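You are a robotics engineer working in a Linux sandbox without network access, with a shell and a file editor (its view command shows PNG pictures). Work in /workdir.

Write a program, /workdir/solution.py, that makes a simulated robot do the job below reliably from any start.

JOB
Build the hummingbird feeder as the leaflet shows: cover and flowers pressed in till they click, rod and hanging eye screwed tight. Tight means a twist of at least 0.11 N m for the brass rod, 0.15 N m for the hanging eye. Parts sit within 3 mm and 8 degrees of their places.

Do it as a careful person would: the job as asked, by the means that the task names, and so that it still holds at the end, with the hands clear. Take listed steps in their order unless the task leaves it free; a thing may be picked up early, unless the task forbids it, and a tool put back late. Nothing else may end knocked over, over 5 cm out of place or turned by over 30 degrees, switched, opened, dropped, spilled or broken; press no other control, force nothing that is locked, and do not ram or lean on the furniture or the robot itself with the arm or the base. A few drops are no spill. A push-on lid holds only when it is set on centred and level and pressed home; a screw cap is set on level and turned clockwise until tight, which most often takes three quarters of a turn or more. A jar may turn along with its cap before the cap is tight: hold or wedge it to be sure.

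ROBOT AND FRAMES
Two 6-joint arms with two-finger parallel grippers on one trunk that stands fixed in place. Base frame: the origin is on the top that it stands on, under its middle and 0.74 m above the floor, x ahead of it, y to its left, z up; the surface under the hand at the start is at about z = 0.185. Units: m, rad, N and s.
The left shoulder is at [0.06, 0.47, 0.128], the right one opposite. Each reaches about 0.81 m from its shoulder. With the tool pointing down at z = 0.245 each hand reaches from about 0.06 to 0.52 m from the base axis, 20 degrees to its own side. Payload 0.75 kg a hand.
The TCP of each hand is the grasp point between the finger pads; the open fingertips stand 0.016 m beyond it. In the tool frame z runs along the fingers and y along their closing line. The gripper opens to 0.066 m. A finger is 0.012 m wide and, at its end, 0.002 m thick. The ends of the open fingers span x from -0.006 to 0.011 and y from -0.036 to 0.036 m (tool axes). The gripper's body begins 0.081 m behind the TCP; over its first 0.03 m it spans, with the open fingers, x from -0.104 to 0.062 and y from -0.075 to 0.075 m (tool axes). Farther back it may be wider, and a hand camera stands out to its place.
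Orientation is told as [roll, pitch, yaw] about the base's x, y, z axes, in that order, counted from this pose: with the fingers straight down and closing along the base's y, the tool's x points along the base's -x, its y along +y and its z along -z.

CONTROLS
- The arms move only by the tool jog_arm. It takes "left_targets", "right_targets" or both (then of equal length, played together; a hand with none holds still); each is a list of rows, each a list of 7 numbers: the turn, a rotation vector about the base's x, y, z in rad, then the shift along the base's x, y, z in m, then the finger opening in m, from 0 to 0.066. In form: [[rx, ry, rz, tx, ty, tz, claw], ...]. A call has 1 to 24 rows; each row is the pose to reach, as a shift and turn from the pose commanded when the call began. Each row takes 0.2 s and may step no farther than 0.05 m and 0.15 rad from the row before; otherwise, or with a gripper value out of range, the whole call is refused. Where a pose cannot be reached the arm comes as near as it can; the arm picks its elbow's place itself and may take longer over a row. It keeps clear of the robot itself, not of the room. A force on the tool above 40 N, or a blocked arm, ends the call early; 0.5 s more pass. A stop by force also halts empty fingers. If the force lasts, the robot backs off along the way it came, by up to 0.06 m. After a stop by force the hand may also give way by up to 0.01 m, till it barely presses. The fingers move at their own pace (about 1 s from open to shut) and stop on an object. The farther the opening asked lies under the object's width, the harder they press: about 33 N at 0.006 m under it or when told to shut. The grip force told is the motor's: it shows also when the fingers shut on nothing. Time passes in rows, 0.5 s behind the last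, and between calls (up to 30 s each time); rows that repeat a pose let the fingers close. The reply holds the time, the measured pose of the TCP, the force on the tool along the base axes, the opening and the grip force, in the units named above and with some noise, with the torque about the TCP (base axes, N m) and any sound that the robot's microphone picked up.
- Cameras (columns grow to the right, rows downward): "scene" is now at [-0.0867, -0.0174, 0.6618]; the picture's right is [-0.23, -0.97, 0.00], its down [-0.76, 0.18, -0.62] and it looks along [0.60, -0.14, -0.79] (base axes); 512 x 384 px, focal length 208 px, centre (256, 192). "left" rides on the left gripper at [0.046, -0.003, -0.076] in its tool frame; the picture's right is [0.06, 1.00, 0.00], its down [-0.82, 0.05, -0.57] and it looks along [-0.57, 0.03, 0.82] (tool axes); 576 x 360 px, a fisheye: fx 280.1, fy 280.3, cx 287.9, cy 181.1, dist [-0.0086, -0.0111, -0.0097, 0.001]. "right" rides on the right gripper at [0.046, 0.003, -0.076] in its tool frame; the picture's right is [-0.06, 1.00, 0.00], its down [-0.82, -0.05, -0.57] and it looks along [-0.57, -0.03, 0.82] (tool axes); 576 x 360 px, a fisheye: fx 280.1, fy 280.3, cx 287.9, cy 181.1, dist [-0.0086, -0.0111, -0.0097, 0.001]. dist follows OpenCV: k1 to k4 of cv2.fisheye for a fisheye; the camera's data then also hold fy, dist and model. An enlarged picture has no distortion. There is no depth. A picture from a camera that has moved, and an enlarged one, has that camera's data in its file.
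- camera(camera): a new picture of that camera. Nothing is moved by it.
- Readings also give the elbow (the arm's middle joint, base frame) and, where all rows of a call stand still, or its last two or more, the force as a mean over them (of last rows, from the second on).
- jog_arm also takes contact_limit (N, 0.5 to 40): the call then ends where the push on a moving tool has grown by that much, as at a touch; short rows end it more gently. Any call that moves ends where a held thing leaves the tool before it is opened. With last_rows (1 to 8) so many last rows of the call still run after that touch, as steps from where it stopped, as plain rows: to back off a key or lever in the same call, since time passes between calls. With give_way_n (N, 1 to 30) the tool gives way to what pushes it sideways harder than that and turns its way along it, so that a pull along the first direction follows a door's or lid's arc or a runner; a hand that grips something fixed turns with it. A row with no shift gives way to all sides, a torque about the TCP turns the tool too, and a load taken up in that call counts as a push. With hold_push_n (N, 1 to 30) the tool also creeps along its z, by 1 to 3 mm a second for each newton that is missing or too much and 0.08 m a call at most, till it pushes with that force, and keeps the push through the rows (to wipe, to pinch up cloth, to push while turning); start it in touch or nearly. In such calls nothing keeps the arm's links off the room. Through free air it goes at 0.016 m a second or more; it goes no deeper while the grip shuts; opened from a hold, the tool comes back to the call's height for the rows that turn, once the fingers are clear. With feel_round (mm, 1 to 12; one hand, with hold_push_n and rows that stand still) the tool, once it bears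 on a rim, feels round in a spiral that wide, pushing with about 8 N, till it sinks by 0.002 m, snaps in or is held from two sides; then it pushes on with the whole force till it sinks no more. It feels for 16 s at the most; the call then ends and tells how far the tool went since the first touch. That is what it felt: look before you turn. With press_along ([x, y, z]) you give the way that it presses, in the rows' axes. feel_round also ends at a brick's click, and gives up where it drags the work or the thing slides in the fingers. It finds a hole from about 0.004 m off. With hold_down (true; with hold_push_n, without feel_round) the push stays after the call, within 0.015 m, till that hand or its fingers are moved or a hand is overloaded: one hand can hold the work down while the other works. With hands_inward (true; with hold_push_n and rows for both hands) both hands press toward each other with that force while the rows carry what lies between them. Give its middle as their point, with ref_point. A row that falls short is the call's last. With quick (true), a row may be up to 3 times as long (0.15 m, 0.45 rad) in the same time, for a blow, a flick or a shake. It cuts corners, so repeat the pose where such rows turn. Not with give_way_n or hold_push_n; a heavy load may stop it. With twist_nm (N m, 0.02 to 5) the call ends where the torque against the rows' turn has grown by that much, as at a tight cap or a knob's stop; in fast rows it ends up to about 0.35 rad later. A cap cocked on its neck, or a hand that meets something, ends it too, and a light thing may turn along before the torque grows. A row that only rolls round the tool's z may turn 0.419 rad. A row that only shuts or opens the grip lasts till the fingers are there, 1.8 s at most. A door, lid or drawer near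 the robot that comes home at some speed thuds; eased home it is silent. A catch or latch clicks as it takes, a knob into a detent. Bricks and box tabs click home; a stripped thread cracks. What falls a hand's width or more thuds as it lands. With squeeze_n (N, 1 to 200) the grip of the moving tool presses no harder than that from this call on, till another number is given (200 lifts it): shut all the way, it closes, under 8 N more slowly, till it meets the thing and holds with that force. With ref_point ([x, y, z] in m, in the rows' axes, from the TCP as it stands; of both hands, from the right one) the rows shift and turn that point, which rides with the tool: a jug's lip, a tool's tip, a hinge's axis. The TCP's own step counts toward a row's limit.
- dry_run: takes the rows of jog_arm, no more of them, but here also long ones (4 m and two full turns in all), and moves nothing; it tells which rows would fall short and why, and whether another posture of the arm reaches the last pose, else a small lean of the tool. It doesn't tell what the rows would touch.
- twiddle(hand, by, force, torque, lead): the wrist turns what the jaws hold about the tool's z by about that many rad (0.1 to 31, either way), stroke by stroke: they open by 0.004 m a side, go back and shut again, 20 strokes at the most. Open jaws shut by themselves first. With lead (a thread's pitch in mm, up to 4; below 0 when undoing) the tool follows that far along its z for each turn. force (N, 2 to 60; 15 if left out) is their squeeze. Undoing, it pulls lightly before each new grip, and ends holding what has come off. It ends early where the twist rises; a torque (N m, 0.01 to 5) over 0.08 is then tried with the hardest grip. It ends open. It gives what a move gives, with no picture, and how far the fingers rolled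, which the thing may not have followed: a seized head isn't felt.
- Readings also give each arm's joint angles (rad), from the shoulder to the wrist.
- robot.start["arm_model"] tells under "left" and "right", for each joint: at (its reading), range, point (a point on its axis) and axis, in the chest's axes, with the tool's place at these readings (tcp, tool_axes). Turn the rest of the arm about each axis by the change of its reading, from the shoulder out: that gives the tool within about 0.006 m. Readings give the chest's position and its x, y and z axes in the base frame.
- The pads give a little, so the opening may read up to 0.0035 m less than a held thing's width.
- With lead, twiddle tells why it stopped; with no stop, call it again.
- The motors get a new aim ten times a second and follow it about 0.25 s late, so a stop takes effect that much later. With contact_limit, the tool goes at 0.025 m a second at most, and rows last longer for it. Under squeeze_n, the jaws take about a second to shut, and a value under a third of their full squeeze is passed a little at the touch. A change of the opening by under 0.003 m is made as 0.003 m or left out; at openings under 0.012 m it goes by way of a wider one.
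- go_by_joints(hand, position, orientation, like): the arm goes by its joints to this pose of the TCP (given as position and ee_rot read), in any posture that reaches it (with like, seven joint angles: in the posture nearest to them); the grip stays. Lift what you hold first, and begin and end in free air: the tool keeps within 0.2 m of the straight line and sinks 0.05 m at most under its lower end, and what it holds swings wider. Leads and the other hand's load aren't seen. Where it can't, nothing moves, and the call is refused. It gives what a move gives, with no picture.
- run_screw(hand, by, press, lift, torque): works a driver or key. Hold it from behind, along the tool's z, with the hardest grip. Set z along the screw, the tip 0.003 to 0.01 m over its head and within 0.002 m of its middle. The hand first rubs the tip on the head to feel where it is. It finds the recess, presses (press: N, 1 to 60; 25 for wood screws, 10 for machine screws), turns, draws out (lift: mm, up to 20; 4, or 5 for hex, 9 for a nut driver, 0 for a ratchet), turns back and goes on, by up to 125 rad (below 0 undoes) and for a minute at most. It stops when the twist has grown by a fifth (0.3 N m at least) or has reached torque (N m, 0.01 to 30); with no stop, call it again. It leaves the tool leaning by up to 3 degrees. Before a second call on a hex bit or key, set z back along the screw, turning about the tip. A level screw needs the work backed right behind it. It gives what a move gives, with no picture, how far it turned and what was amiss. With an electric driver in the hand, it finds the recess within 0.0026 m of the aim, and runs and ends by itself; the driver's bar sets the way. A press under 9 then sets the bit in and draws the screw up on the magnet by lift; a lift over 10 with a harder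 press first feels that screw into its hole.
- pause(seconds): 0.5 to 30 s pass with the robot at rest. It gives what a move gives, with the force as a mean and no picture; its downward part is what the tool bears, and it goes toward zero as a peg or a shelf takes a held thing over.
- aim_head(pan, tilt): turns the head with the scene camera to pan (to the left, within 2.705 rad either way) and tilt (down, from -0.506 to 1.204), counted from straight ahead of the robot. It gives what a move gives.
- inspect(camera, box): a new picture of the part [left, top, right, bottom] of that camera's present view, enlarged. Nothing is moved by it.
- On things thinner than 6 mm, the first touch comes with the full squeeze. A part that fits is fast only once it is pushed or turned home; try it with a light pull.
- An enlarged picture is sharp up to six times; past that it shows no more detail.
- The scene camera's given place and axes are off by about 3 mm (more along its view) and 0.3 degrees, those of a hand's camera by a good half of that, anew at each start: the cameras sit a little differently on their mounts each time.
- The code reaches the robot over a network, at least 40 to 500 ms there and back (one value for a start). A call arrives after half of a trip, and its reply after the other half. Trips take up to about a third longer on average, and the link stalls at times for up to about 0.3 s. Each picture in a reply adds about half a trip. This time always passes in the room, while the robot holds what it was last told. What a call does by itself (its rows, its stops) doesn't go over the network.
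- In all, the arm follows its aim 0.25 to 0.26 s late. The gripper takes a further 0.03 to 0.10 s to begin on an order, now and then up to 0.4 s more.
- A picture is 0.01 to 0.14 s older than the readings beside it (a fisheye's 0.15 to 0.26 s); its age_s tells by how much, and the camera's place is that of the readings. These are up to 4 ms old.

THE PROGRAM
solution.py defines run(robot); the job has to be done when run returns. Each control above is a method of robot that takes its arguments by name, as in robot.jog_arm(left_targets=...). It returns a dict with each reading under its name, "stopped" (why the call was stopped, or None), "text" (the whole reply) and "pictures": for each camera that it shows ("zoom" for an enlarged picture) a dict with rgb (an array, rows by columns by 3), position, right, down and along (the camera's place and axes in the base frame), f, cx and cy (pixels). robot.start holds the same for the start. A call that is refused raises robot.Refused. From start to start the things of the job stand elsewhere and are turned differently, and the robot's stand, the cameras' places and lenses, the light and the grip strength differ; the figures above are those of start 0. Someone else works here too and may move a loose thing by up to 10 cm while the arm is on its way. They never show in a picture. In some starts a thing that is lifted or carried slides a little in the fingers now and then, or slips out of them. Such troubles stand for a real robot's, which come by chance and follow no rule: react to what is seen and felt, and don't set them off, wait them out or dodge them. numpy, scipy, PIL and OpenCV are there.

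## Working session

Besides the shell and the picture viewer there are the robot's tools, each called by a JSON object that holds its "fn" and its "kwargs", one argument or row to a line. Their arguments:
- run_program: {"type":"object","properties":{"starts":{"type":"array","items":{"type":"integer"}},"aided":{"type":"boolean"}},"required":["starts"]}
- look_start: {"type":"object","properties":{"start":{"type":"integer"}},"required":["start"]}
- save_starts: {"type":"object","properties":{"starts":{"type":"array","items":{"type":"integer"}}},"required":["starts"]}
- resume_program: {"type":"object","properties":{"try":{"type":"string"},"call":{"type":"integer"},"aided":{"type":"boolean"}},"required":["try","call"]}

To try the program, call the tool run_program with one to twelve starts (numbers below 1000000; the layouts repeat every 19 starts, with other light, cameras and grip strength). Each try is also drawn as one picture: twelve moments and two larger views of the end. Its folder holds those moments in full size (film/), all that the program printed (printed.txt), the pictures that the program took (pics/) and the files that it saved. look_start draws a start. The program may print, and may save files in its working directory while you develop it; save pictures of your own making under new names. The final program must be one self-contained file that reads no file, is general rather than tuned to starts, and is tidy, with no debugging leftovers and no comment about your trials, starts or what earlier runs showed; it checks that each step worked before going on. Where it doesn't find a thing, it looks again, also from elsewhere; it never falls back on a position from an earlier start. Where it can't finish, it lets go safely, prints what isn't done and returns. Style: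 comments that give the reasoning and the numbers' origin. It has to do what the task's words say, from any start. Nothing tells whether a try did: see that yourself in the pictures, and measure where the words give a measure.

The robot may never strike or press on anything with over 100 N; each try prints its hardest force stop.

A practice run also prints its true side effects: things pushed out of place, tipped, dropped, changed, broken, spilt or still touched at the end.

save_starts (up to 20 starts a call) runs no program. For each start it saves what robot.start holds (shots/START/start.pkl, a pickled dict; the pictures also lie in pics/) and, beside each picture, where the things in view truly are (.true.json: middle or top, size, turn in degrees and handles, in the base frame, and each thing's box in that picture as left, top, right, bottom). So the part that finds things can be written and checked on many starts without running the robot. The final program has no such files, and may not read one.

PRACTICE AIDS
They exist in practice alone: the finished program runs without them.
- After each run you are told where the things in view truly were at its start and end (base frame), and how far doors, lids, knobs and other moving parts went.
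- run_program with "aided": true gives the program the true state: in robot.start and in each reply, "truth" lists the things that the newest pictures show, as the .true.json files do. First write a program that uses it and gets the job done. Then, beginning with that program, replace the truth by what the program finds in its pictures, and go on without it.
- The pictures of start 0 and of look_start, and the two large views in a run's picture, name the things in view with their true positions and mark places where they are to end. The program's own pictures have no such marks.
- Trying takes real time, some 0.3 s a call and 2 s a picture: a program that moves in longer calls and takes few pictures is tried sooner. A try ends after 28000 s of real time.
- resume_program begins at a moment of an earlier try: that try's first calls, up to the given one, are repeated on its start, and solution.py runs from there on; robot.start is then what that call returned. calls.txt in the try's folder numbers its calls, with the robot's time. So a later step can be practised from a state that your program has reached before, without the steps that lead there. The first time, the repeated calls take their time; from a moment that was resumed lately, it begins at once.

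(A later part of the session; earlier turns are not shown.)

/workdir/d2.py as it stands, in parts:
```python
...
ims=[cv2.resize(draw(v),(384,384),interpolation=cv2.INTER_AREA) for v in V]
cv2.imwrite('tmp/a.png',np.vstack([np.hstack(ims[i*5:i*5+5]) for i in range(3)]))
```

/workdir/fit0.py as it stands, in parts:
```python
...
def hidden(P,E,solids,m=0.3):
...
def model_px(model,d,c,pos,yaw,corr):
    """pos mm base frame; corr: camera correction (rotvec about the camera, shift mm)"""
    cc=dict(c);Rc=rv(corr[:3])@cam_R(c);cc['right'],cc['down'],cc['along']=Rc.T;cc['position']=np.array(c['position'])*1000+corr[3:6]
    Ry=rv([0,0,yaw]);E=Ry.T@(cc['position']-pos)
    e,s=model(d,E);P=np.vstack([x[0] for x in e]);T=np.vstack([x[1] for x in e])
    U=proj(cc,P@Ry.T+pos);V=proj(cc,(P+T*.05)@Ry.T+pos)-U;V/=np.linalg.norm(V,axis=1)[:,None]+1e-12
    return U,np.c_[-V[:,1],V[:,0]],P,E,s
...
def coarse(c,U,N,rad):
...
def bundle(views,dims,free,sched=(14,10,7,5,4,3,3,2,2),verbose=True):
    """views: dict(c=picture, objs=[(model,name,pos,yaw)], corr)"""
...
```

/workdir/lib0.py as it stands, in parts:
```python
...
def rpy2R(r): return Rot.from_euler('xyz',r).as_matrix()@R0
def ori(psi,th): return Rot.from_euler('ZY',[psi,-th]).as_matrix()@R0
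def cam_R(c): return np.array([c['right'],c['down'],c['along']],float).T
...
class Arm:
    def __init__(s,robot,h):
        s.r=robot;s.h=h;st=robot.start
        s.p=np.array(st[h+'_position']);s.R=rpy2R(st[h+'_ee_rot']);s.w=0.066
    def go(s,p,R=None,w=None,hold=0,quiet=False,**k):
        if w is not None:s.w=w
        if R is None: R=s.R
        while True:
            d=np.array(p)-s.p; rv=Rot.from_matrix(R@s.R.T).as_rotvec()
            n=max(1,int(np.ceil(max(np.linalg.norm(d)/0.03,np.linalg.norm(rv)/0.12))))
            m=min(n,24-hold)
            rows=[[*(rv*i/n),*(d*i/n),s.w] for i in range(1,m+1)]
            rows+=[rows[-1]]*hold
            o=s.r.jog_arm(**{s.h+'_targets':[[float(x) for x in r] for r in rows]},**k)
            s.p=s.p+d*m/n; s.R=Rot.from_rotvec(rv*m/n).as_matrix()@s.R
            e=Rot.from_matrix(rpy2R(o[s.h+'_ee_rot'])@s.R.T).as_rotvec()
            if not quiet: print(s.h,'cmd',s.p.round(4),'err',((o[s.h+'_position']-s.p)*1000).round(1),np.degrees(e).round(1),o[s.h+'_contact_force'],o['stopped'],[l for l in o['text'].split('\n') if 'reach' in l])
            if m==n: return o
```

{"fn": "run_program", "kwargs": {
  "starts": [6,12]
}}

```text
start 6: the program ran to its end; ended at 222 s after 280 calls; force stops 0; side effects: none; picture: runs/006_start6/film.png
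truly, at the start (base frame, m): nectar basin middle [0.532, -0.008, 0.033], turned 102.0 degrees; perch ring middle [0.415, -0.245, 0.02], turned 90.0 degrees; ant moat cup middle [0.58, -0.186, 0.018], turned 90.0 degrees; feeder cover middle [0.422, 0.24, 0.02], turned 91.0 degrees; flower port middle [0.583, 0.184, 0.019], turned 91.0 degrees; flower port middle [0.582, 0.244, 0.019], turned 91.0 degrees; flower port middle [0.574, 0.34, 0.017], turned 48.0 degrees; brass rod middle [0.583, -0.258, 0.057], turned 90.0 degrees; hanging eye middle [0.582, -0.318, 0.029], turned 90.0 degrees; perch tray middle [0.465, -0.245, 0.007], turned 90.0 degrees; feeder leaflet middle [0.18, -0.01, 0.133], turned 90.0 degrees; flower tray middle [0.462, 0.241, 0.009], turned 91.0 degrees
truly, at the end (base frame, m): nectar basin middle [0.532, -0.008, 0.033], turned 102.0 degrees; perch ring middle [0.415, -0.245, 0.02], turned 90.0 degrees; ant moat cup middle [0.58, -0.186, 0.018], turned 90.0 degrees; feeder cover middle [0.422, 0.24, 0.02], turned 91.0 degrees; flower port middle [0.583, 0.184, 0.019], turned 91.0 degrees; flower port middle [0.582, 0.244, 0.019], turned 91.0 degrees; flower port middle [0.574, 0.34, 0.017], turned 48.0 degrees; brass rod middle [0.583, -0.258, 0.057], turned 90.0 degrees; hanging eye middle [0.582, -0.318, 0.029], turned 90.0 degrees; perch tray middle [0.465, -0.245, 0.007], turned 90.0 degrees; flower tray middle [0.462, 0.241, 0.009], turned 91.0 degrees; feeder leaflet middle [0.18, -0.01, 0.133], turned 90.0 degrees
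right cmd [ 0.42 -0.27  0.18] err [ 0.1  0.2 -3.1] [0.2 1.  0. ] [14.4, 8.0, 5.9] None []
left cmd [0.5  0.03 0.12] err [-4.8  3.1 -2.6] [ 0.1  1.  -0.3] [-15.7, 15.2, -1.7] None []

start 12: the program ran to its end; ended at 242 s after 280 calls; force stops 0; side effects: none; picture: runs/006_start12/film.png
truly, at the start (base frame, m): nectar basin middle [0.468, 0.004, 0.033], turned 79.0 degrees; perch ring middle [0.414, -0.249, 0.02], turned 89.0 degrees; ant moat cup middle [0.58, -0.191, 0.018], turned 89.0 degrees; feeder cover middle [0.434, 0.258, 0.02], turned 89.0 degrees; flower port middle [0.592, 0.194, 0.019], turned 89.0 degrees; flower port middle [0.593, 0.254, 0.019], turned 89.0 degrees; flower port middle [0.538, 0.352, 0.017], turned -88.0 degrees; brass rod middle [0.582, -0.263, 0.057], turned 89.0 degrees; hanging eye middle [0.581, -0.323, 0.029], turned 89.0 degrees; feeder leaflet middle [0.182, -0.035, 0.133], turned 90.0 degrees; flower tray middle [0.474, 0.257, 0.009], turned 89.0 degrees; perch tray middle [0.464, -0.25, 0.007], turned 89.0 degrees
truly, at the end (base frame, m): nectar basin middle [0.468, 0.004, 0.033], turned 79.0 degrees; perch ring middle [0.414, -0.249, 0.02], turned 89.0 degrees; ant moat cup middle [0.58, -0.191, 0.018], turned 89.0 degrees; feeder cover middle [0.434, 0.258, 0.02], turned 89.0 degrees; flower port middle [0.592, 0.194, 0.019], turned 89.0 degrees; flower port middle [0.593, 0.254, 0.019], turned 89.0 degrees; flower port middle [0.538, 0.352, 0.017], turned -88.0 degrees; brass rod middle [0.582, -0.263, 0.057], turned 89.0 degrees; perch tray middle [0.464, -0.25, 0.007], turned 89.0 degrees; flower tray middle [0.474, 0.257, 0.009], turned 89.0 degrees; feeder leaflet middle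 [0.182, -0.035, 0.133], turned 90.0 degrees
right cmd [ 0.42 -0.27  0.18] err [-0.2 -1.4 -1.9] [ 0.1  1.4 -0.1] [11.9, 6.6, 5.3] None []
left cmd [0.5  0.03 0.12] err [-2.   3.2 -1.3] [ 0.   0.9 -0.4] [-16.5, 15.7, -0.9] None []
```

```bash
cd /workdir; python3 -c "import matplotlib; print(matplotlib.__version__)"; cat > kin0.py <<'EOF'
from lib0 import *
L1,L2,L3=.3059,.3001,.1997
def ik(h,p,R):
    S=np.array([.06,.47 if h=='left' else -.47,.128]);w=np.array(p)-L3*R[:,2]-S
    az=np.arctan2(w[1],w[0]);r=np.hypot(*w[:2]);d=np.hypot(r,w[2])
    el=np.arccos(np.clip((d*d-L1*L1-L2*L2)/(2*L1*L2),-1,1))
    e1=np.arctan2(w[2],r)+np.arctan2(L2*np.sin(el),L1+L2*np.cos(el));e2=e1-el
    M=Rot.from_euler('ZY',[az,-e2]).as_matrix().T@R@np.array([[0,0,-1],[0,1,0],[1,0,0.]])
    a,b,c=Rot.from_matrix(M).as_euler('XYX')
    return np.array([az,e1,el,a,b,c])
def fk(h,q):
    S=np.array([.06,.47 if h=='left' else -.47,.128]);az,e1,el,a,b,c=q;e2=e1-el
    R=Rot.from_euler('ZY',[az,-e2]).as_matrix()@Rot.from_euler('XYX',[a,b,c]).as_matrix()@np.array([[0,0,-1],[0,1,0],[1,0,0.]]).T
    r=L1*np.cos(e1)+L2*np.cos(e2)
    return S+[r*np.cos(az),r*np.sin(az),L1*np.sin(e1)+L2*np.sin(e2)]+L3*R[:,2],R
def jac(h,q):
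    p,R=fk(h,q);J=np.zeros((6,6))
    for i in range(6):
        p2,R2=fk(h,q+np.eye(6)[i]*1e-6);J[:,i]=np.r_[p2-p,Rot.from_matrix(R2@R.T).as_rotvec()]*1e6
    return J
EOF
cat > d3.py <<'EOF'
from kin0 import *
def plot(curves,W=420,H=200,title=''):
    im=np.full((H,W,3),255,np.uint8);lo=min(c.min() for c in curves);hi=max(c.max() for c in curves)
    for c,col in zip(curves,[(255,0,0),(0,0,255),(0,160,0)]):
        cv2.polylines(im,[np.c_[np.linspace(0,W-1,len(c)),H-5-(c-lo)/(hi-lo+1e-9)*(H-25)].astype(np.int32)],False,col,1,cv2.LINE_AA)
    cv2.putText(im,f'{title} {lo:.1f}..{hi:.1f}',(3,12),0,.45,(0,0,0));return im
if __name__=='__main__':
  LOG=pickle.load(open('runs/006_start6/log.pkl','rb'));cols=[]
  for h in('right','left'):
    D=[x for x in LOG if x[0]==h]
    qc=np.array([ik(h,p,R) for _,p,R,o in D]);qm=np.array([ik(h,o[h+'_position'],rpy2R(o[h+'_ee_rot'])) for _,p,R,o in D])
    tau=np.array([jac(h,q).T@np.r_[o[h+'_contact_force'],o[h+'_ft_torque']] for q,(_,p,R,o) in zip(qm,D)])
    print(qm[0].round(3),D[0][3][h+'_joint angles'])
    cols.append(np.vstack([plot([(qc[:,i]-qm[0,i])*1e3,(qm[:,i]-qm[0,i])*1e3],title=f'{h} q{i} cmd(b) meas(r)') for i in range(6)]))
    ks=[np.polyfit((qc-qm)[:,i],tau[:,i],1) for i in range(6)];print(np.round(ks,2).T)
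    cols.append(np.vstack([plot([(qc-qm)[:,i]*1e3,(tau[:,i]-ks[i][1])/ks[i][0]*1e3],title='cmd-meas(b), from torque(r)') for i in range(6)]))
  cv2.imwrite('tmp/a.png',np.hstack(cols))
EOF
python3 d3.py
```

```text
[ 0.501  1.18   1.295  0.012  1.473 -0.008] [0.501, 0.195, 0.0, 1.491, 0.012, 1.475, -0.009]
[[-5.7330e+01  4.3510e+01 -4.7244e+02  5.7400e+00  3.8258e+02 -4.1700e+00]
 [ 3.4000e-01 -7.1000e-01 -1.4600e+00  6.0000e-02  7.7000e-01  4.0000e-02]]
[-0.783  0.739  0.859 -0.014  0.956  0.008] [0.782, 0.637, 0.0, 1.054, 0.016, 0.958, -0.01]
[[-1.2706e+02  4.7510e+01 -4.5150e+02  7.0400e+00  3.8723e+02 -3.6000e-01]
 [-6.2000e-01 -5.7000e-01 -7.9700e+00 -1.3000e-01 -1.2800e+00  1.0000e-02]]Traceback (most recent call last):
  File "<string>", line 1, in <module>
    import matplotlib; print(matplotlib.__version__)
    ^^^^^^^^^^^^^^^^^
ModuleNotFoundError: No module named 'matplotlib'
```

View /workdir/tmp/a.png

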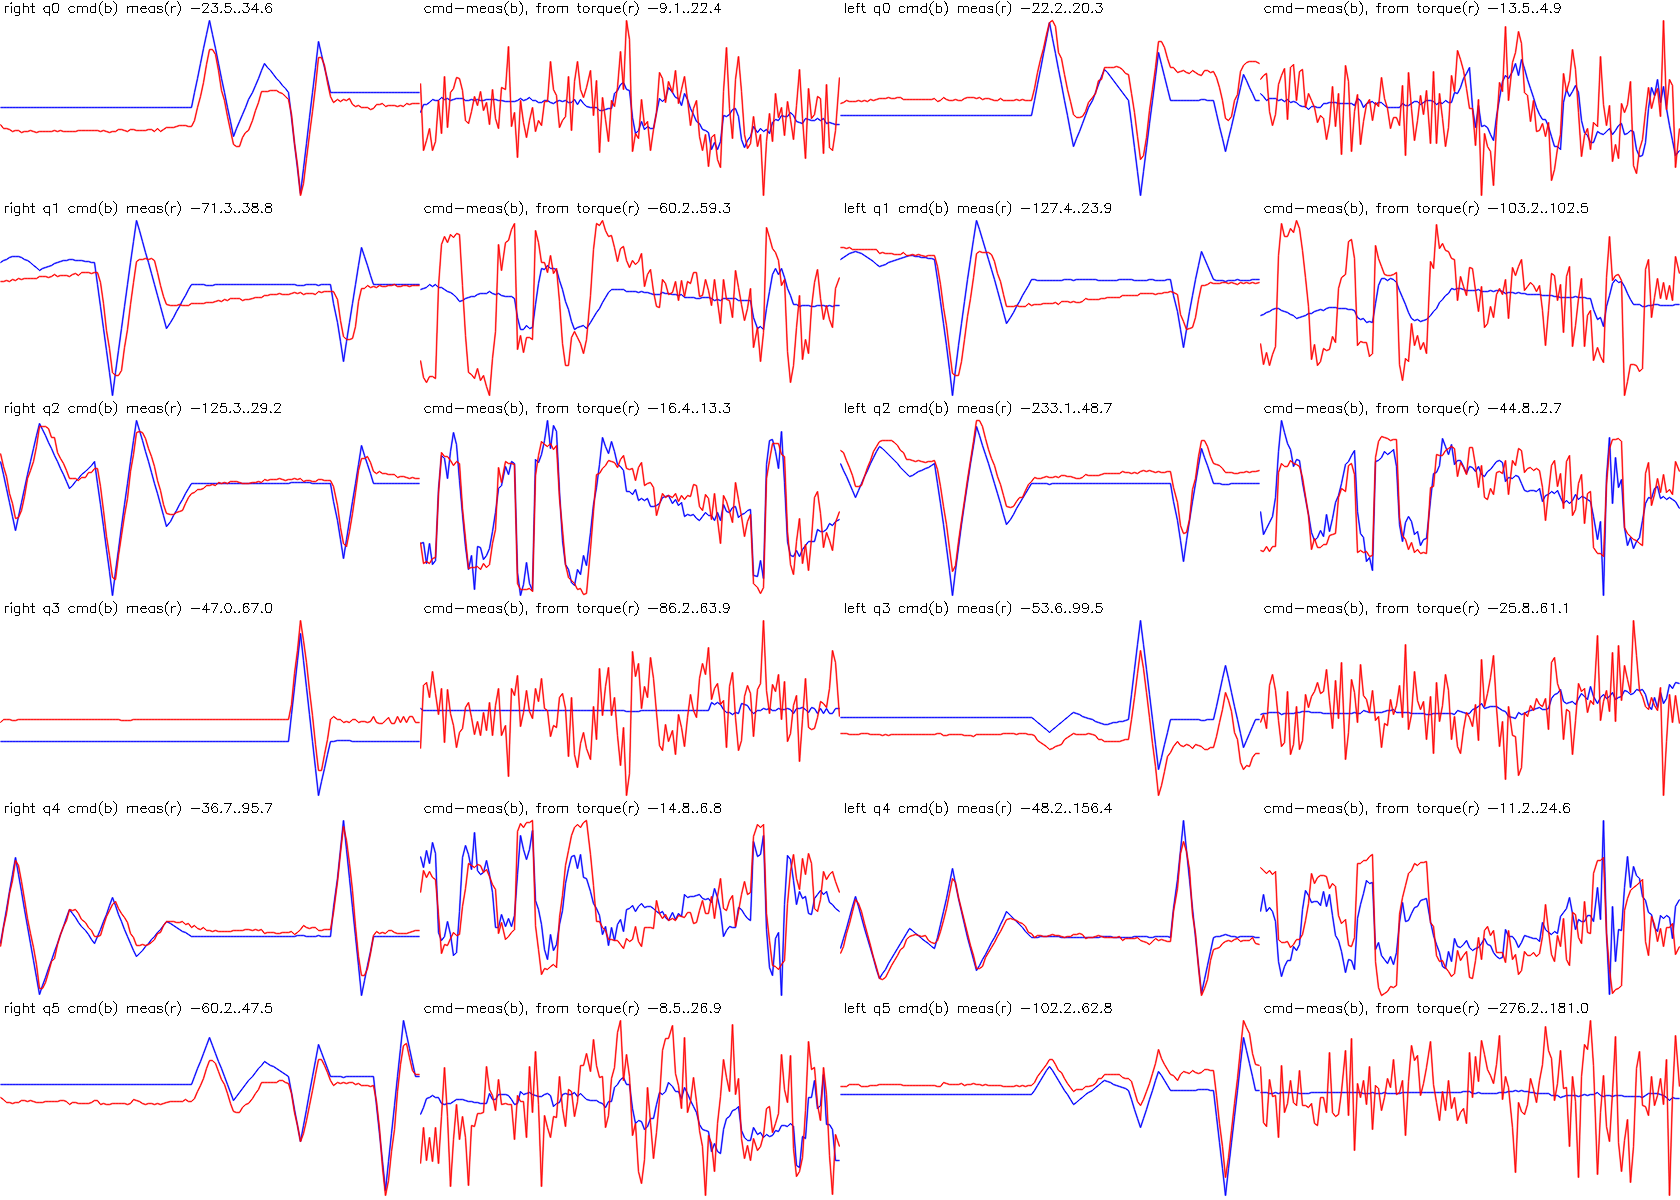

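```bash
cd /workdir; cat > d4.py <<'EOF'
from kin0 import *
np.set_printoptions(linewidth=220,suppress=True,precision=1)
for st in (6,12):
  LOG=pickle.load(open(f'runs/006_start{st}/log.pkl','rb'))
  for h in('right','left'):
    D=[x for x in LOG if x[0]==h]
    qc=np.array([ik(h,p,R) for _,p,R,o in D]);qm=np.array([ik(h,o[h+'_position'],rpy2R(o[h+'_ee_rot'])) for _,p,R,o in D])
    o=(qc-qm)*1e3;v=np.diff(qm,axis=0)*1e3
    print(st,h)
    for i in range(6):
        up=o[1:,i][v[:,i]>2];dn=o[1:,i][v[:,i]<-2]
        print('  q',i,'up',np.median(up).round(1),up.std().round(1),'dn',np.median(dn).round(1),dn.std().round(1),'b',((np.median(up)-np.median(dn))/2).round(1))
    if st==6 and h=='right':
        for i,sl in((1,slice(30,68)),(2,slice(0,36)),(4,slice(0,36)),(0,slice(62,98))):
            print(i,'dc',np.diff(qc[:,i])[sl]*1e3);print(i,'dm',v[sl,i]);print(i,'o ',o[1:,i][sl])
EOF
python3 d4.py
```

```text
6 right
  q 0 up 8.0 2.1 dn 1.4 1.7 b 3.3
  q 1 up 26.2 1.4 dn -14.2 3.6 b 20.2
  q 2 up 7.6 3.7 dn -10.9 4.1 b 9.3
  q 3 up -14.0 3.8 dn -12.8 1.9 b -0.6
  q 4 up 1.9 2.9 dn -7.1 2.6 b 4.5
  q 5 up 11.6 2.8 dn 3.3 3.8 b 4.1
1 dc [ -0.3 -13.6 -13.7 -13.8 -13.9 -14.  -14.1  14.1  14.   13.9  13.8  13.7  13.6  13.5  13.4  -6.7  -6.7  -6.7  -6.8  -6.8  -6.8  -6.8  -6.9  -6.9  -6.9   3.5   3.4   3.4   3.4   3.4   3.4   3.4   3.4  -0.   -0.   -0.1
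  -0.1  -0.1]
1 dm [  0.7  -0.3  -5.7 -13.8 -16.4 -11.7 -15.3  -1.4  -0.3   3.4  14.4  11.4  15.3  13.7  13.7   1.   -0.1   0.9  -0.8   0.9  -1.4  -7.8  -7.8  -7.3  -5.   -0.5   0.    0.3   0.4  -0.7  -0.   -0.1   1.3   0.2   0.3  -0.3
   0.1   0.7]
1 o  [  6.   -7.3 -15.2 -15.2 -12.8 -15.1 -13.9   1.6  15.9  26.4  25.7  28.   26.3  26.1  25.9  18.2  11.6   3.9  -2.1  -9.7 -15.2 -14.2 -13.2 -12.8 -14.7 -10.7  -7.3  -4.1  -1.1   3.1   6.5  10.1  12.2  12.   11.6  11.9
  11.6  10.8]
2 dc [-11.7 -11.9 -12.2 -12.4 -12.6  12.6  12.4  12.2  11.9  11.7  11.5  11.3  11.1  -5.5  -5.6  -5.6  -5.7  -5.7  -5.8  -5.8  -5.9  -5.9  -6.    3.    3.    3.    3.    2.9   2.9   2.9   2.9 -18.8 -19.1 -19.4 -19.8 -20.1]
2 dm [-11.9  -8.4 -15.6  -8.8 -13.4   0.7   6.6  12.7  15.3   7.2   8.2  13.3  17.1   0.3  -0.1  -1.8  -7.9   0.1 -13.1  -5.6  -3.9  -6.7  -7.1   0.1  -0.1  -1.1   2.3  -0.1   4.2   0.6   3.3  -0.4 -15.3 -21.3 -23.4 -16.6]
2 o  [ -7.4 -11.   -7.6 -11.2 -10.5   1.5   7.3   6.7   3.3   7.9  11.2   9.1   3.1  -2.7  -8.2 -12.   -9.7 -15.5  -8.2  -8.4 -10.4  -9.6  -8.5  -5.5  -2.4   1.6   2.2   5.3   4.    6.3   5.9 -12.5 -16.4 -14.5 -10.9 -14.4]
4 dc [ 12.9  13.   13.   13.1  13.1 -13.1 -13.1 -13.  -13.  -12.9 -12.9 -12.8 -12.8   6.4   6.4   6.4   6.4   6.4   6.4   6.5   6.5   6.5   6.5  -3.2  -3.2  -3.2  -3.2  -3.2  -3.2  -3.2  -3.2   5.2   5.4   5.7   5.9   6.1]
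4 dm [ 14.3  10.9  14.7  10.4  14.6  -3.4 -12.1 -13.5 -14.9 -11.3 -10.3 -13.1 -17.9  -0.3   5.    7.4   8.3   1.9  11.1   6.9   6.2   5.    8.3  -1.    1.   -3.2  -4.9  -1.7  -4.3  -2.2  -4.6   0.1   0.6   7.5   7.    4.9]
4 o  [ 1.   3.1  1.4  4.1  2.6 -7.1 -8.1 -7.6 -5.7 -7.4 -9.9 -9.6 -4.5  2.2  3.6  2.6  0.7  5.2  0.5  0.1  0.3  1.9  0.  -2.2 -6.4 -6.5 -4.9 -6.4 -5.3 -6.4 -5.   0.1  4.9  3.1  2.   3.1]
0 dc [ 0.   4.8  4.8  4.8  4.8  4.8  4.8 -4.8 -4.8 -4.8 -4.8 -4.8 -4.8 -4.8 -4.8  2.4  2.4  2.4  2.4  2.4  2.4  2.4  2.4  2.4  2.4 -1.2 -1.2 -1.2 -1.2 -1.2 -1.2 -1.2 -1.2 -8.4 -8.4 -8.4]
0 dm [-0.   2.   4.3  3.7  4.4  6.1  4.9  0.1 -1.9 -5.3 -6.6 -3.3 -5.4 -4.4 -4.8 -0.5  0.   2.9  1.8  0.5  3.2  3.3  2.6  3.7  0.1  0.   0.3  0.  -0.1 -0.8 -0.1 -1.  -1.  -5.2 -9.7 -7.1]
0 o  [ 6.4  9.2  9.7 10.8 11.2  9.8  9.7  4.8  1.9  2.4  4.2  2.7  3.2  2.9  2.9  5.8  8.2  7.7  8.3 10.2  9.4  8.4  8.3  6.9  9.2  8.   6.5  5.3  4.2  3.7  2.6  2.4  2.2 -1.   0.3 -1. ]
6 left
  q 0 up -2.3 1.1 dn -7.9 1.3 b 2.8
  q 1 up 30.8 6.6 dn -14.8 4.7 b 22.8
  q 2 up -8.0 5.2 dn -28.2 6.7 b 10.1
  q 3 up 24.1 3.0 dn 19.8 3.3 b 2.1
  q 4 up 7.9 4.2 dn -2.2 4.3 b 5.0
  q 5 up -11.6 4.6 dn -16.2 5.2 b 2.3
12 right
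  q 0 up 8.8 1.5 dn 4.2 1.8 b 2.3
  q 1 up 26.3 1.2 dn -14.0 3.5 b 20.1
  q 2 up 10.1 3.7 dn -4.6 3.2 b 7.4
  q 3 up -10.8 2.6 dn -16.6 2.7 b 2.9
  q 4 up -7.0 3.0 dn -17.5 3.9 b 5.2
  q 5 up 11.4 2.9 dn 4.5 3.1 b 3.5
12 left
  q 0 up -2.5 1.1 dn -9.6 2.5 b 3.6
  q 1 up 33.3 12.5 dn -15.7 7.3 b 24.5
  q 2 up -13.2 7.2 dn -24.5 6.0 b 5.7
  q 3 up 25.5 3.1 dn 20.4 4.2 b 2.6
  q 4 up 8.2 4.4 dn 0.4 4.7 b 3.9
  q 5 up -13.2 3.2 dn -20.6 4.0 b 3.7
```

```bash
cd /workdir; cat > d4.py <<'EOF'
from kin0 import *
np.set_printoptions(linewidth=250,suppress=True,precision=1)
LOG=pickle.load(open(f'runs/006_start6/log.pkl','rb'))
for h in('right','left'):
    D=[x for x in LOG if x[0]==h]
    pc=np.array([p for _,p,R,o in D]);pm=np.array([o[h+'_position'] for _,p,R,o in D]);qj=np.array([o[h+'_joint angles'] for _,p,R,o in D])
    az=np.arctan2(pc[0,1]-(.47 if h=='left' else -.47),pc[0,0]-.06);M=Rot.from_euler('z',az).as_matrix()
    e=(pm-pc)@M*1e3
    for sl in (slice(0,32),slice(32,64),slice(64,96)):
        print(h,sl)
        for i in range(3): print('rtz'[i],e[sl,i])
    print(np.diff(qj[:32,3])*1e3);print(np.diff(qj[:32,5])*1e3)
    print(np.diff([o['t'] for _,p,R,o in D])[:32])
EOF
python3 d4.py
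```

```text
right slice(0, 32, None)
r [-0.7 -0.8 -1.  -0.4 -0.7 -0.6 -0.2  0.9  0.7  0.2  0.9  1.   0.6  0.   0.  -1.  -2.  -1.8 -2.2 -1.3 -1.4 -1.8 -1.2 -1.2 -1.1 -1.3 -0.4 -0.   0.3  0.3  0.6  0.7]
t [ 0.  -0.1 -0.2 -0.3 -0.6 -0.5 -0.5 -0.7 -0.5 -0.6 -0.5 -0.6 -0.7 -0.6 -0.6 -0.5 -0.5 -0.5 -0.5 -0.5 -0.5 -0.5 -0.6 -0.6 -0.5 -0.5 -0.5 -0.4 -0.4 -0.4 -0.4 -0.4]
z [-7.1 -7.4 -8.7 -8.4 -9.1 -9.4 -5.1 -3.3 -3.  -3.4 -1.6 -0.1  0.  -0.6 -2.7 -4.7 -6.3 -5.8 -7.4 -5.9 -6.1 -6.8 -6.7 -6.9 -5.5 -4.1 -3.3 -2.4 -1.3 -1.6 -1.  -0.7]
right slice(32, 64, None)
r [-3.2 -3.6 -3.5 -2.7 -3.4 -3.1  0.9  1.3  1.8  1.7  2.4  1.9  2.4  2.3  0.  -1.9 -2.6 -2.7 -3.3 -3.7 -3.4 -3.1 -2.9 -3.5 -2.3 -1.3 -0.6  0.2  1.   1.1  0.6  1.6]
t [-0.4 -0.6 -0.5 -0.6 -0.8 -0.6 -0.6 -0.5 -0.5 -0.6 -0.6 -0.3 -0.2 -0.4 -0.5 -0.4 -0.4 -0.3 -0.3 -0.5 -0.2 -0.5 -0.3 -0.1 -0.  -0.   0.   0.2  0.2  0.2  0.1  0.1]
z [-0.7  1.5  2.1  2.2  2.2  1.4  1.3 -5.  -9.  -7.9 -7.7 -8.3 -7.  -7.1 -7.  -6.8 -4.9 -2.7 -0.2  1.9  2.3  1.7  2.5  2.8  2.8  2.8  2.3  2.2  1.8 -0.1 -1.9 -2.2]
right slice(64, 96, None)
r [ 0.9  0.7  0.8  0.3  0.1  0.1 -0.  -0.  -0.3 -0.2 -0.3 -0.2 -0.6 -0.7 -0.7 -0.7 -0.3 -0.5 -0.5 -0.6 -0.7 -0.8 -0.7 -0.8 -0.8 -0.8 -0.8 -1.  -1.  -0.9 -0.8 -0.9]
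t [-1.  -1.3 -1.7 -1.8 -1.3 -1.2  0.8  2.   1.8  1.1  1.7  1.4  1.6  1.6  0.3 -0.7 -0.5 -0.7 -1.5 -1.1 -0.7 -0.6 -0.1 -1.  -0.5  0.1  0.6  1.1  1.2  1.7  1.8  1.9]
z [-2.6 -3.1 -3.3 -3.4 -4.1 -4.1 -4.2 -4.  -4.1 -4.3 -4.1 -4.2 -4.1 -4.  -3.9 -3.8 -4.  -3.7 -3.6 -3.8 -3.5 -3.7 -3.6 -3.6 -3.5 -3.5 -3.5 -3.5 -3.5 -3.4 -3.4 -3.4]
[-14.  -7. -16.  -9. -14.   0.   9.  12.  14.   9.   9.  12.  15.   2.  -2.   0.  -7.  -1. -12.  -6.  -3.  -9.  -5.  -2.   0.   0.   0.   2.   3.   2.   2.]
[ 16.   8.  14.  12.  14.  -1. -14. -14. -14. -11. -12. -12. -18.   0.   6.   7.   7.   3.   9.   9.   5.   7.   7.   0.   0.  -4.  -2.  -3.  -5.  -2.  -3.]
[0.8 0.8 0.7 0.8 0.7 0.8 0.8 0.7 0.8 0.8 0.7 0.9 0.8 0.7 0.8 0.7 0.8 0.8 0.7 0.8 0.8 0.7 0.8 0.7 0.8 0.7 0.8 0.8 0.9 0.8 0.7 0.8]
left slice(0, 32, None)
r [-3.5 -4.2 -4.5 -3.9 -3.6 -2.9 -1.9 -0.8 -1.1 -1.5 -1.8 -2.3 -1.9 -1.8 -1.8 -2.1 -3.3 -4.5 -4.9 -4.7 -4.5 -4.2 -3.5 -4.  -4.  -3.9 -3.7 -3.4 -3.1 -2.4 -2.1 -2.2]
t [-0.6 -0.4 -0.2 -0.5 -0.5 -0.5 -0.4 -0.2 -0.1 -0.2 -0.1 -0.1 -0.1  0.1  0.1  0.1  0.3  0.1  0.1  0.2  0.2 -0.  -0.  -0.1 -0.1 -0.1  0.  -0.   0.   0.  -0.   0.1]
z [-1.8 -5.3 -6.3 -5.9 -7.1 -5.9 -1.4  2.6  2.4  2.4  2.7  2.3  4.7  4.2  1.8 -0.5 -3.3 -5.8 -7.9 -8.1 -8.1 -8.  -7.7 -9.8 -8.4 -7.2 -5.9 -4.8 -3.7 -2.3 -1.3 -0.6]
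left slice(32, 64, None)
r [-3.7 -4.3 -4.  -4.7 -4.4 -4.8 -2.  -2.1 -2.6 -2.4 -2.7 -2.4 -2.5 -3.  -5.3 -5.4 -4.7 -4.2 -4.1 -4.6 -4.3 -4.8 -4.4 -4.2 -3.1 -2.2 -2.4 -2.4 -1.5 -2.  -2.  -1.8]
t [-0.3 -0.1  0.1 -0.1 -0.2 -0.2 -0.1 -0.2 -0.2 -0.1  0.   0.  -0.   0.1  0.1 -0.1  0.1  0.1 -0.  -0.1 -0.1  0.1 -0.1 -0.1 -0.1 -0.1  0.1 -0.1 -0.  -0.1 -0.1 -0.1]
z [ -1.   -1.1  -2.   -1.8  -1.7  -2.1  -6.5 -19.4 -24.4 -23.6 -22.8 -23.6 -22.8 -21.7 -21.3 -18.2 -11.2  -4.9  -1.   -0.8  -1.1  -0.8  -1.2  -1.4  -1.3  -1.5  -3.8  -7.1  -7.3 -11.  -12.9 -15.6]
left slice(64, 96, None)
r [-2.2 -2.2 -2.2 -2.4 -2.7 -2.5 -2.7 -2.9 -2.6 -2.9 -2.8 -2.7 -2.7 -2.7 -2.6 -2.6 -2.7 -2.7 -2.7 -2.8 -2.8 -3.1 -3.3 -3.4 -3.5 -3.5 -3.5 -3.6 -3.5 -3.6 -3.5 -3.5]
t [-0.6 -1.  -1.3 -1.8 -2.  -2.5 -0.1  1.2 -0.5  0.7  1.   1.1  1.5  1.8  0.3 -0.7 -1.6 -2.  -1.4 -1.8 -2.2 -1.9 -2.9 -2.3 -1.8 -1.3 -0.8 -0.2  0.2  0.7  0.7  1. ]
z [-16.8 -16.8 -16.8 -16.7 -16.8 -16.5 -16.7 -16.7 -17.  -16.3 -16.7 -16.3 -16.3 -15.8 -15.6 -15.5 -15.5 -15.4 -15.6 -15.5 -15.2 -15.7 -15.8 -16.1 -16.  -15.9 -15.9 -15.8 -15.7 -15.6 -15.2 -15. ]
[ -5. -11. -15.  -9. -17.   0.   1.  14.  13.  12.  14.   5.  12.   2.   0.   0.   0.  -2.  -7.  -5.  -7.  -9.  -2.  -1.   0.   0.   0.   0.   0.   0.   1.]
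[  9.  16.  12.  10.  16.  -5.  -9. -14. -12. -12. -16.  -9. -14.   0.   0.   7.   7.   4.   7.   7.   5.   9.   3.   2.   0.   0.  -2.  -2.  -5.  -3.   0.]
[0.8 0.7 0.8 0.8 0.7 0.8 0.8 0.7 0.8 0.8 0.7 0.8 0.7 0.8 0.8 0.7 0.8 0.7 0.8 0.8 0.7 1.  0.7 0.8 0.8 0.7 0.8 0.7 0.8 0.8 0.8 0.7]
```

```bash
cd /workdir
cat lib0.py > solution.py; cat >> solution.py <<'EOF'
def run(robot):
    LOG=[];T={}
    for t in robot.start['truth']: T.setdefault(t['name'],[]).append(np.array(t['centre']))
    L=Arm(robot,'left');R=Arm(robot,'right');rng=np.random.default_rng(1)
    P=T['feeder cover'][0];az=np.arctan2(P[1]-.47,P[0]-.06)
    for i in range(22):
        psi=az+[0,0,0,0,0,0,.8,.8,1.6,1.6,.8,0,-.8,-.8,-1.6,-1.6,-2.4,-2.4,-1.,0,0,0][i];th=[0,.3,.55,.3,0,-.2][i%6] if i<6 or i>18 else rng.uniform(-.1,.35)
        Rm=ori(psi,th);al=Rm@np.array([-0.45,0,0.89]);cp=P-al*rng.uniform(.2,.25)
        L.go(cp-Rm@np.array([0.046,0,-0.076]),Rm,hold=2,quiet=True)
        robot.pause(seconds=.5)
        o=robot.inspect(camera='left',box=[138,0,438,300]);LOG.append(o)
    L.go([0.40,0.2,0.1],ori(-.6,-.25))
    for w in (0.066,0.03,0.0):
        L.go(L.p,w=w,hold=8);LOG.append(robot.camera(camera='left'));LOG.append(robot.inspect(camera='left',box=[168,80,408,320]))
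    R.go([0.36,-0.1,0.2],ori(np.pi/2,.9),hold=2)
    for yaw in (-np.pi/2,0):
        L.go([0.36,0.07,0.17],ori(yaw,0),w=0.03,hold=3)
        LOG.append(robot.camera(camera='right'));LOG.append(robot.inspect(camera='right',box=[188,40,388,240]))
    pickle.dump(LOG,open('log.pkl','wb'))
EOF
```

```text
(no output)
```

{"fn": "run_program", "kwargs": {
  "starts": [12,14],
  "aided": true
}}

```text
start 12: the program ran to its end; ended at 96 s after 83 calls; force stops 0; side effects: none; picture: runs/007_start12/film.png
truly, at the start (base frame, m): nectar basin middle [0.468, 0.004, 0.033], turned 79.0 degrees; perch ring middle [0.414, -0.249, 0.02], turned 89.0 degrees; ant moat cup middle [0.58, -0.191, 0.018], turned 89.0 degrees; feeder cover middle [0.434, 0.258, 0.02], turned 89.0 degrees; flower port middle [0.592, 0.194, 0.019], turned 89.0 degrees; flower port middle [0.593, 0.254, 0.019], turned 89.0 degrees; flower port middle [0.538, 0.352, 0.017], turned -88.0 degrees; brass rod middle [0.582, -0.263, 0.057], turned 89.0 degrees; hanging eye middle [0.581, -0.323, 0.029], turned 89.0 degrees; feeder leaflet middle [0.182, -0.035, 0.133], turned 90.0 degrees; flower tray middle [0.474, 0.257, 0.009], turned 89.0 degrees; perch tray middle [0.464, -0.25, 0.007], turned 89.0 degrees
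truly, at the end (base frame, m): nectar basin middle [0.468, 0.004, 0.033], turned 79.0 degrees; perch ring middle [0.414, -0.249, 0.02], turned 89.0 degrees; ant moat cup middle [0.58, -0.191, 0.018], turned 89.0 degrees; feeder cover middle [0.434, 0.258, 0.02], turned 89.0 degrees; flower port middle [0.592, 0.194, 0.019], turned 89.0 degrees; flower port middle [0.593, 0.254, 0.019], turned 89.0 degrees; flower port middle [0.538, 0.352, 0.017], turned -88.0 degrees; hanging eye middle [0.581, -0.323, 0.029], turned 89.0 degrees; feeder leaflet middle [0.182, -0.035, 0.133], turned 90.0 degrees; perch tray middle [0.464, -0.25, 0.007], turned 89.0 degrees; flower tray middle [0.474, 0.257, 0.009], turned 89.0 degrees
left cmd [0.4 0.2 0.1] err [-4.5  4.7  2.6] [-0.9  0.1  0.3] [-14.2, 10.9, -2.2] None []
left cmd [0.4 0.2 0.1] err [-4.2  3.3  2.8] [-0.8  0.2  0.2] [-11.8, 9.5, -1.1] None []
left cmd [0.4 0.2 0.1] err [-4.   2.9  2.8] [-0.8  0.2  0.2] [-10.0, 7.5, -0.8] None []
left cmd [0.4 0.2 0.1] err [-3.8  2.6  2.8] [-0.9  0.3  0.2] [-9.9, 7.0, -0.1] None []
right cmd [ 0.36 -0.1   0.2 ] err [-1.4 -0.9  7.2] [0.4 0.3 0.7] [-0.7, 1.4, 4.3] None []
left cmd [0.36 0.07 0.17] err [-1.2  3.3  1.9] [-0.1  1.4  0.5] [-13.5, 20.4, -7.9] None []
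left cmd [0.36 0.07 0.17] err [ 0.3  1.9 -5.1] [0.3 0.2 0.1] [-1.2, 2.6, -2.9] None []

start 14: the program ran to its end; ended at 100 s after 83 calls; force stops 0; side effects: none; picture: runs/007_start14/film.png
truly, at the start (base frame, m): nectar basin middle [0.518, -0.029, 0.033], turned -31.0 degrees; perch ring middle [0.435, -0.292, 0.02], turned 93.0 degrees; ant moat cup middle [0.596, -0.223, 0.018], turned 93.0 degrees; feeder cover middle [0.42, 0.258, 0.02], turned 90.0 degrees; flower port middle [0.58, 0.198, 0.019], turned 90.0 degrees; flower port middle [0.58, 0.258, 0.019], turned 90.0 degrees; flower port middle [0.523, 0.33, 0.017], turned -87.0 degrees; brass rod middle [0.604, -0.294, 0.057], turned 93.0 degrees; hanging eye middle [0.607, -0.354, 0.029], turned 93.0 degrees; feeder leaflet middle [0.178, 0.063, 0.133], turned 88.0 degrees; perch tray middle [0.485, -0.289, 0.007], turned 93.0 degrees; flower tray middle [0.46, 0.258, 0.009], turned 90.0 degrees
truly, at the end (base frame, m): nectar basin middle [0.518, -0.029, 0.033], turned -31.0 degrees; perch ring middle [0.435, -0.292, 0.02], turned 93.0 degrees; ant moat cup middle [0.596, -0.223, 0.018], turned 93.0 degrees; feeder cover middle [0.42, 0.258, 0.02], turned 90.0 degrees; flower port middle [0.58, 0.198, 0.019], turned 90.0 degrees; flower port middle [0.58, 0.258, 0.019], turned 90.0 degrees; flower port middle [0.523, 0.33, 0.017], turned -87.0 degrees; hanging eye middle [0.607, -0.354, 0.029], turned 93.0 degrees; feeder leaflet middle [0.178, 0.063, 0.133], turned 88.0 degrees; flower tray middle [0.46, 0.258, 0.009], turned 90.0 degrees; perch tray middle [0.485, -0.289, 0.007], turned 93.0 degrees
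left cmd [0.4 0.2 0.1] err [-4.7  3.  -0.7] [-0.8  0.4  0.2] [-14.4, 11.1, -3.6] None []
left cmd [0.4 0.2 0.1] err [-3.7  2.  -0.4] [-0.8  0.4  0.2] [-13.0, 10.8, -2.1] None []
left cmd [0.4 0.2 0.1] err [-3.5  1.3 -0.3] [-0.8  0.4  0.2] [-9.0, 8.0, 0.0] None []
left cmd [0.4 0.2 0.1] err [-3.4  1.  -0.4] [-0.8  0.4  0.2] [-6.6, 5.3, -0.6] None []
right cmd [ 0.36 -0.1   0.2 ] err [-2.5 -1.7  1.2] [0.2 0.7 0.6] [-10.9, -4.4, -2.1] None []
left cmd [0.36 0.07 0.17] err [-1.   2.6  1.4] [-0.   1.4  0.3] [-14.9, 19.8, -8.1] None []
left cmd [0.36 0.07 0.17] err [-0.3  0.9 -7.3] [ 0.5  0.3 -0.1] [11.9, -14.4, 5.8] None []
```

```bash
cd /workdir; cat > d5.py <<'EOF'
from fit0 import *
from kin0 import *
np.set_printoptions(linewidth=250,suppress=True,precision=2)
dims=dict(cover=dict(R=74,h=12,rb=17,hb=30,rh=8.6,rp=48,rr=11,hr=14,ri=6.1))
out={}
for st,pos,yaw in((12,[434,258,5.],89),(14,[420,258,5.],90)):
  LOG=pickle.load(open(f'runs/007_start{st}/log.pkl','rb'));D=[]
  for o in LOG[:22]:
    c=o['pictures']['zoom'];ob=(m_cover,'cover',np.array(pos),np.radians(yaw));v=dict(c=c,objs=[ob],corr=np.zeros(6))
    for it in range(2):
        U,N,P,E,s=model_px(m_cover,dims['cover'],c,ob[2],ob[3],v['corr']);vis=~hidden(P,E,s);sh=coarse(c,U[vis],N[vis],70 if it==0 else 30)
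        u=U.mean(0);a=np.r_[(u-[c['cx'],c['cy']])/c['f'],1];b=np.r_[(u+sh-[c['cx'],c['cy']])/c['f'],1]
        v['corr'][:3]+=cam_R(c)@np.cross(b,a)/np.linalg.norm(a)/np.linalg.norm(b)
    bundle([v],dims,[],sched=(14,10,7,5,5,4,3,3,2,2,1.5,1.5))
    R=rpy2R(o['left_ee_rot']);p=np.array(o['left_position']);q=ik('left',p,R);r=v['corr'][:3]
    dp=v['corr'][3:]+np.cross(r,p-c['position'])*1000
    print(q,'rot',np.degrees(r),'tool',np.degrees(R.T@r),'tcp',dp.round(1),v['good'].sum(),'cam',(R.T@(c['position']-p)*1000).round(1))
    D.append((q,R,r,dp))
  out[st]=D
  A=[];y=[]
  for q,R,r,dp in D:
    J=jac('left',q);J[:3]*=1000;Jm=np.zeros((6,6));Jm[:3,:3]=R;Jm[3:,3:]=R;G=np.zeros((6,3));G[:3,:2]=np.eye(3)[:,:2]
    w=np.r_[1,1,1,200,200,200];A.append(np.c_[J,Jm,G[:,:2]]*w[:,None]);y.append(np.r_[dp,r]*w)
  A=np.vstack(A);y=np.concatenate(y);sig=np.r_[[.03]*6,[2]*3,[.004]*3,.3,.3]
  x=np.linalg.solve(A.T@A+np.diag(1/sig**2),A.T@y);print('joint offs deg',np.degrees(x[:6]),x[6:9],np.degrees(x[9:12]));res=(y-A@x).reshape(-1,6);res[:,3:]*=57.3/200;print('res',res.std(0))
pickle.dump(out,open('tmp/err.pkl','wb'))
LOG=pickle.load(open(f'runs/007_start12/log.pkl','rb'))
Z=[list(o['pictures'].values())[0]['rgb'][...,::-1] for o in LOG[22:]]
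g=lambda i:(255*(i/255)**.6).astype(np.uint8)
cv2.imwrite('tmp/a.png',g(np.vstack([np.hstack([Z[0],Z[2],Z[4]]),np.hstack([Z[5],Z[7][::-1,::-1],Z[9][::-1,::-1]])])))
EOF
python3 d5.py
```

```text
Traceback (most recent call last):
  File "/workdir/d5.py", line 15, in <module>
    R=rpy2R(o['left_ee_rot']);p=np.array(o['left_position']);q=ik('left',p,R);r=v['corr'][:3]
            ~^^^^^^^^^^^^^^^
KeyError: 'left_ee_rot'
```

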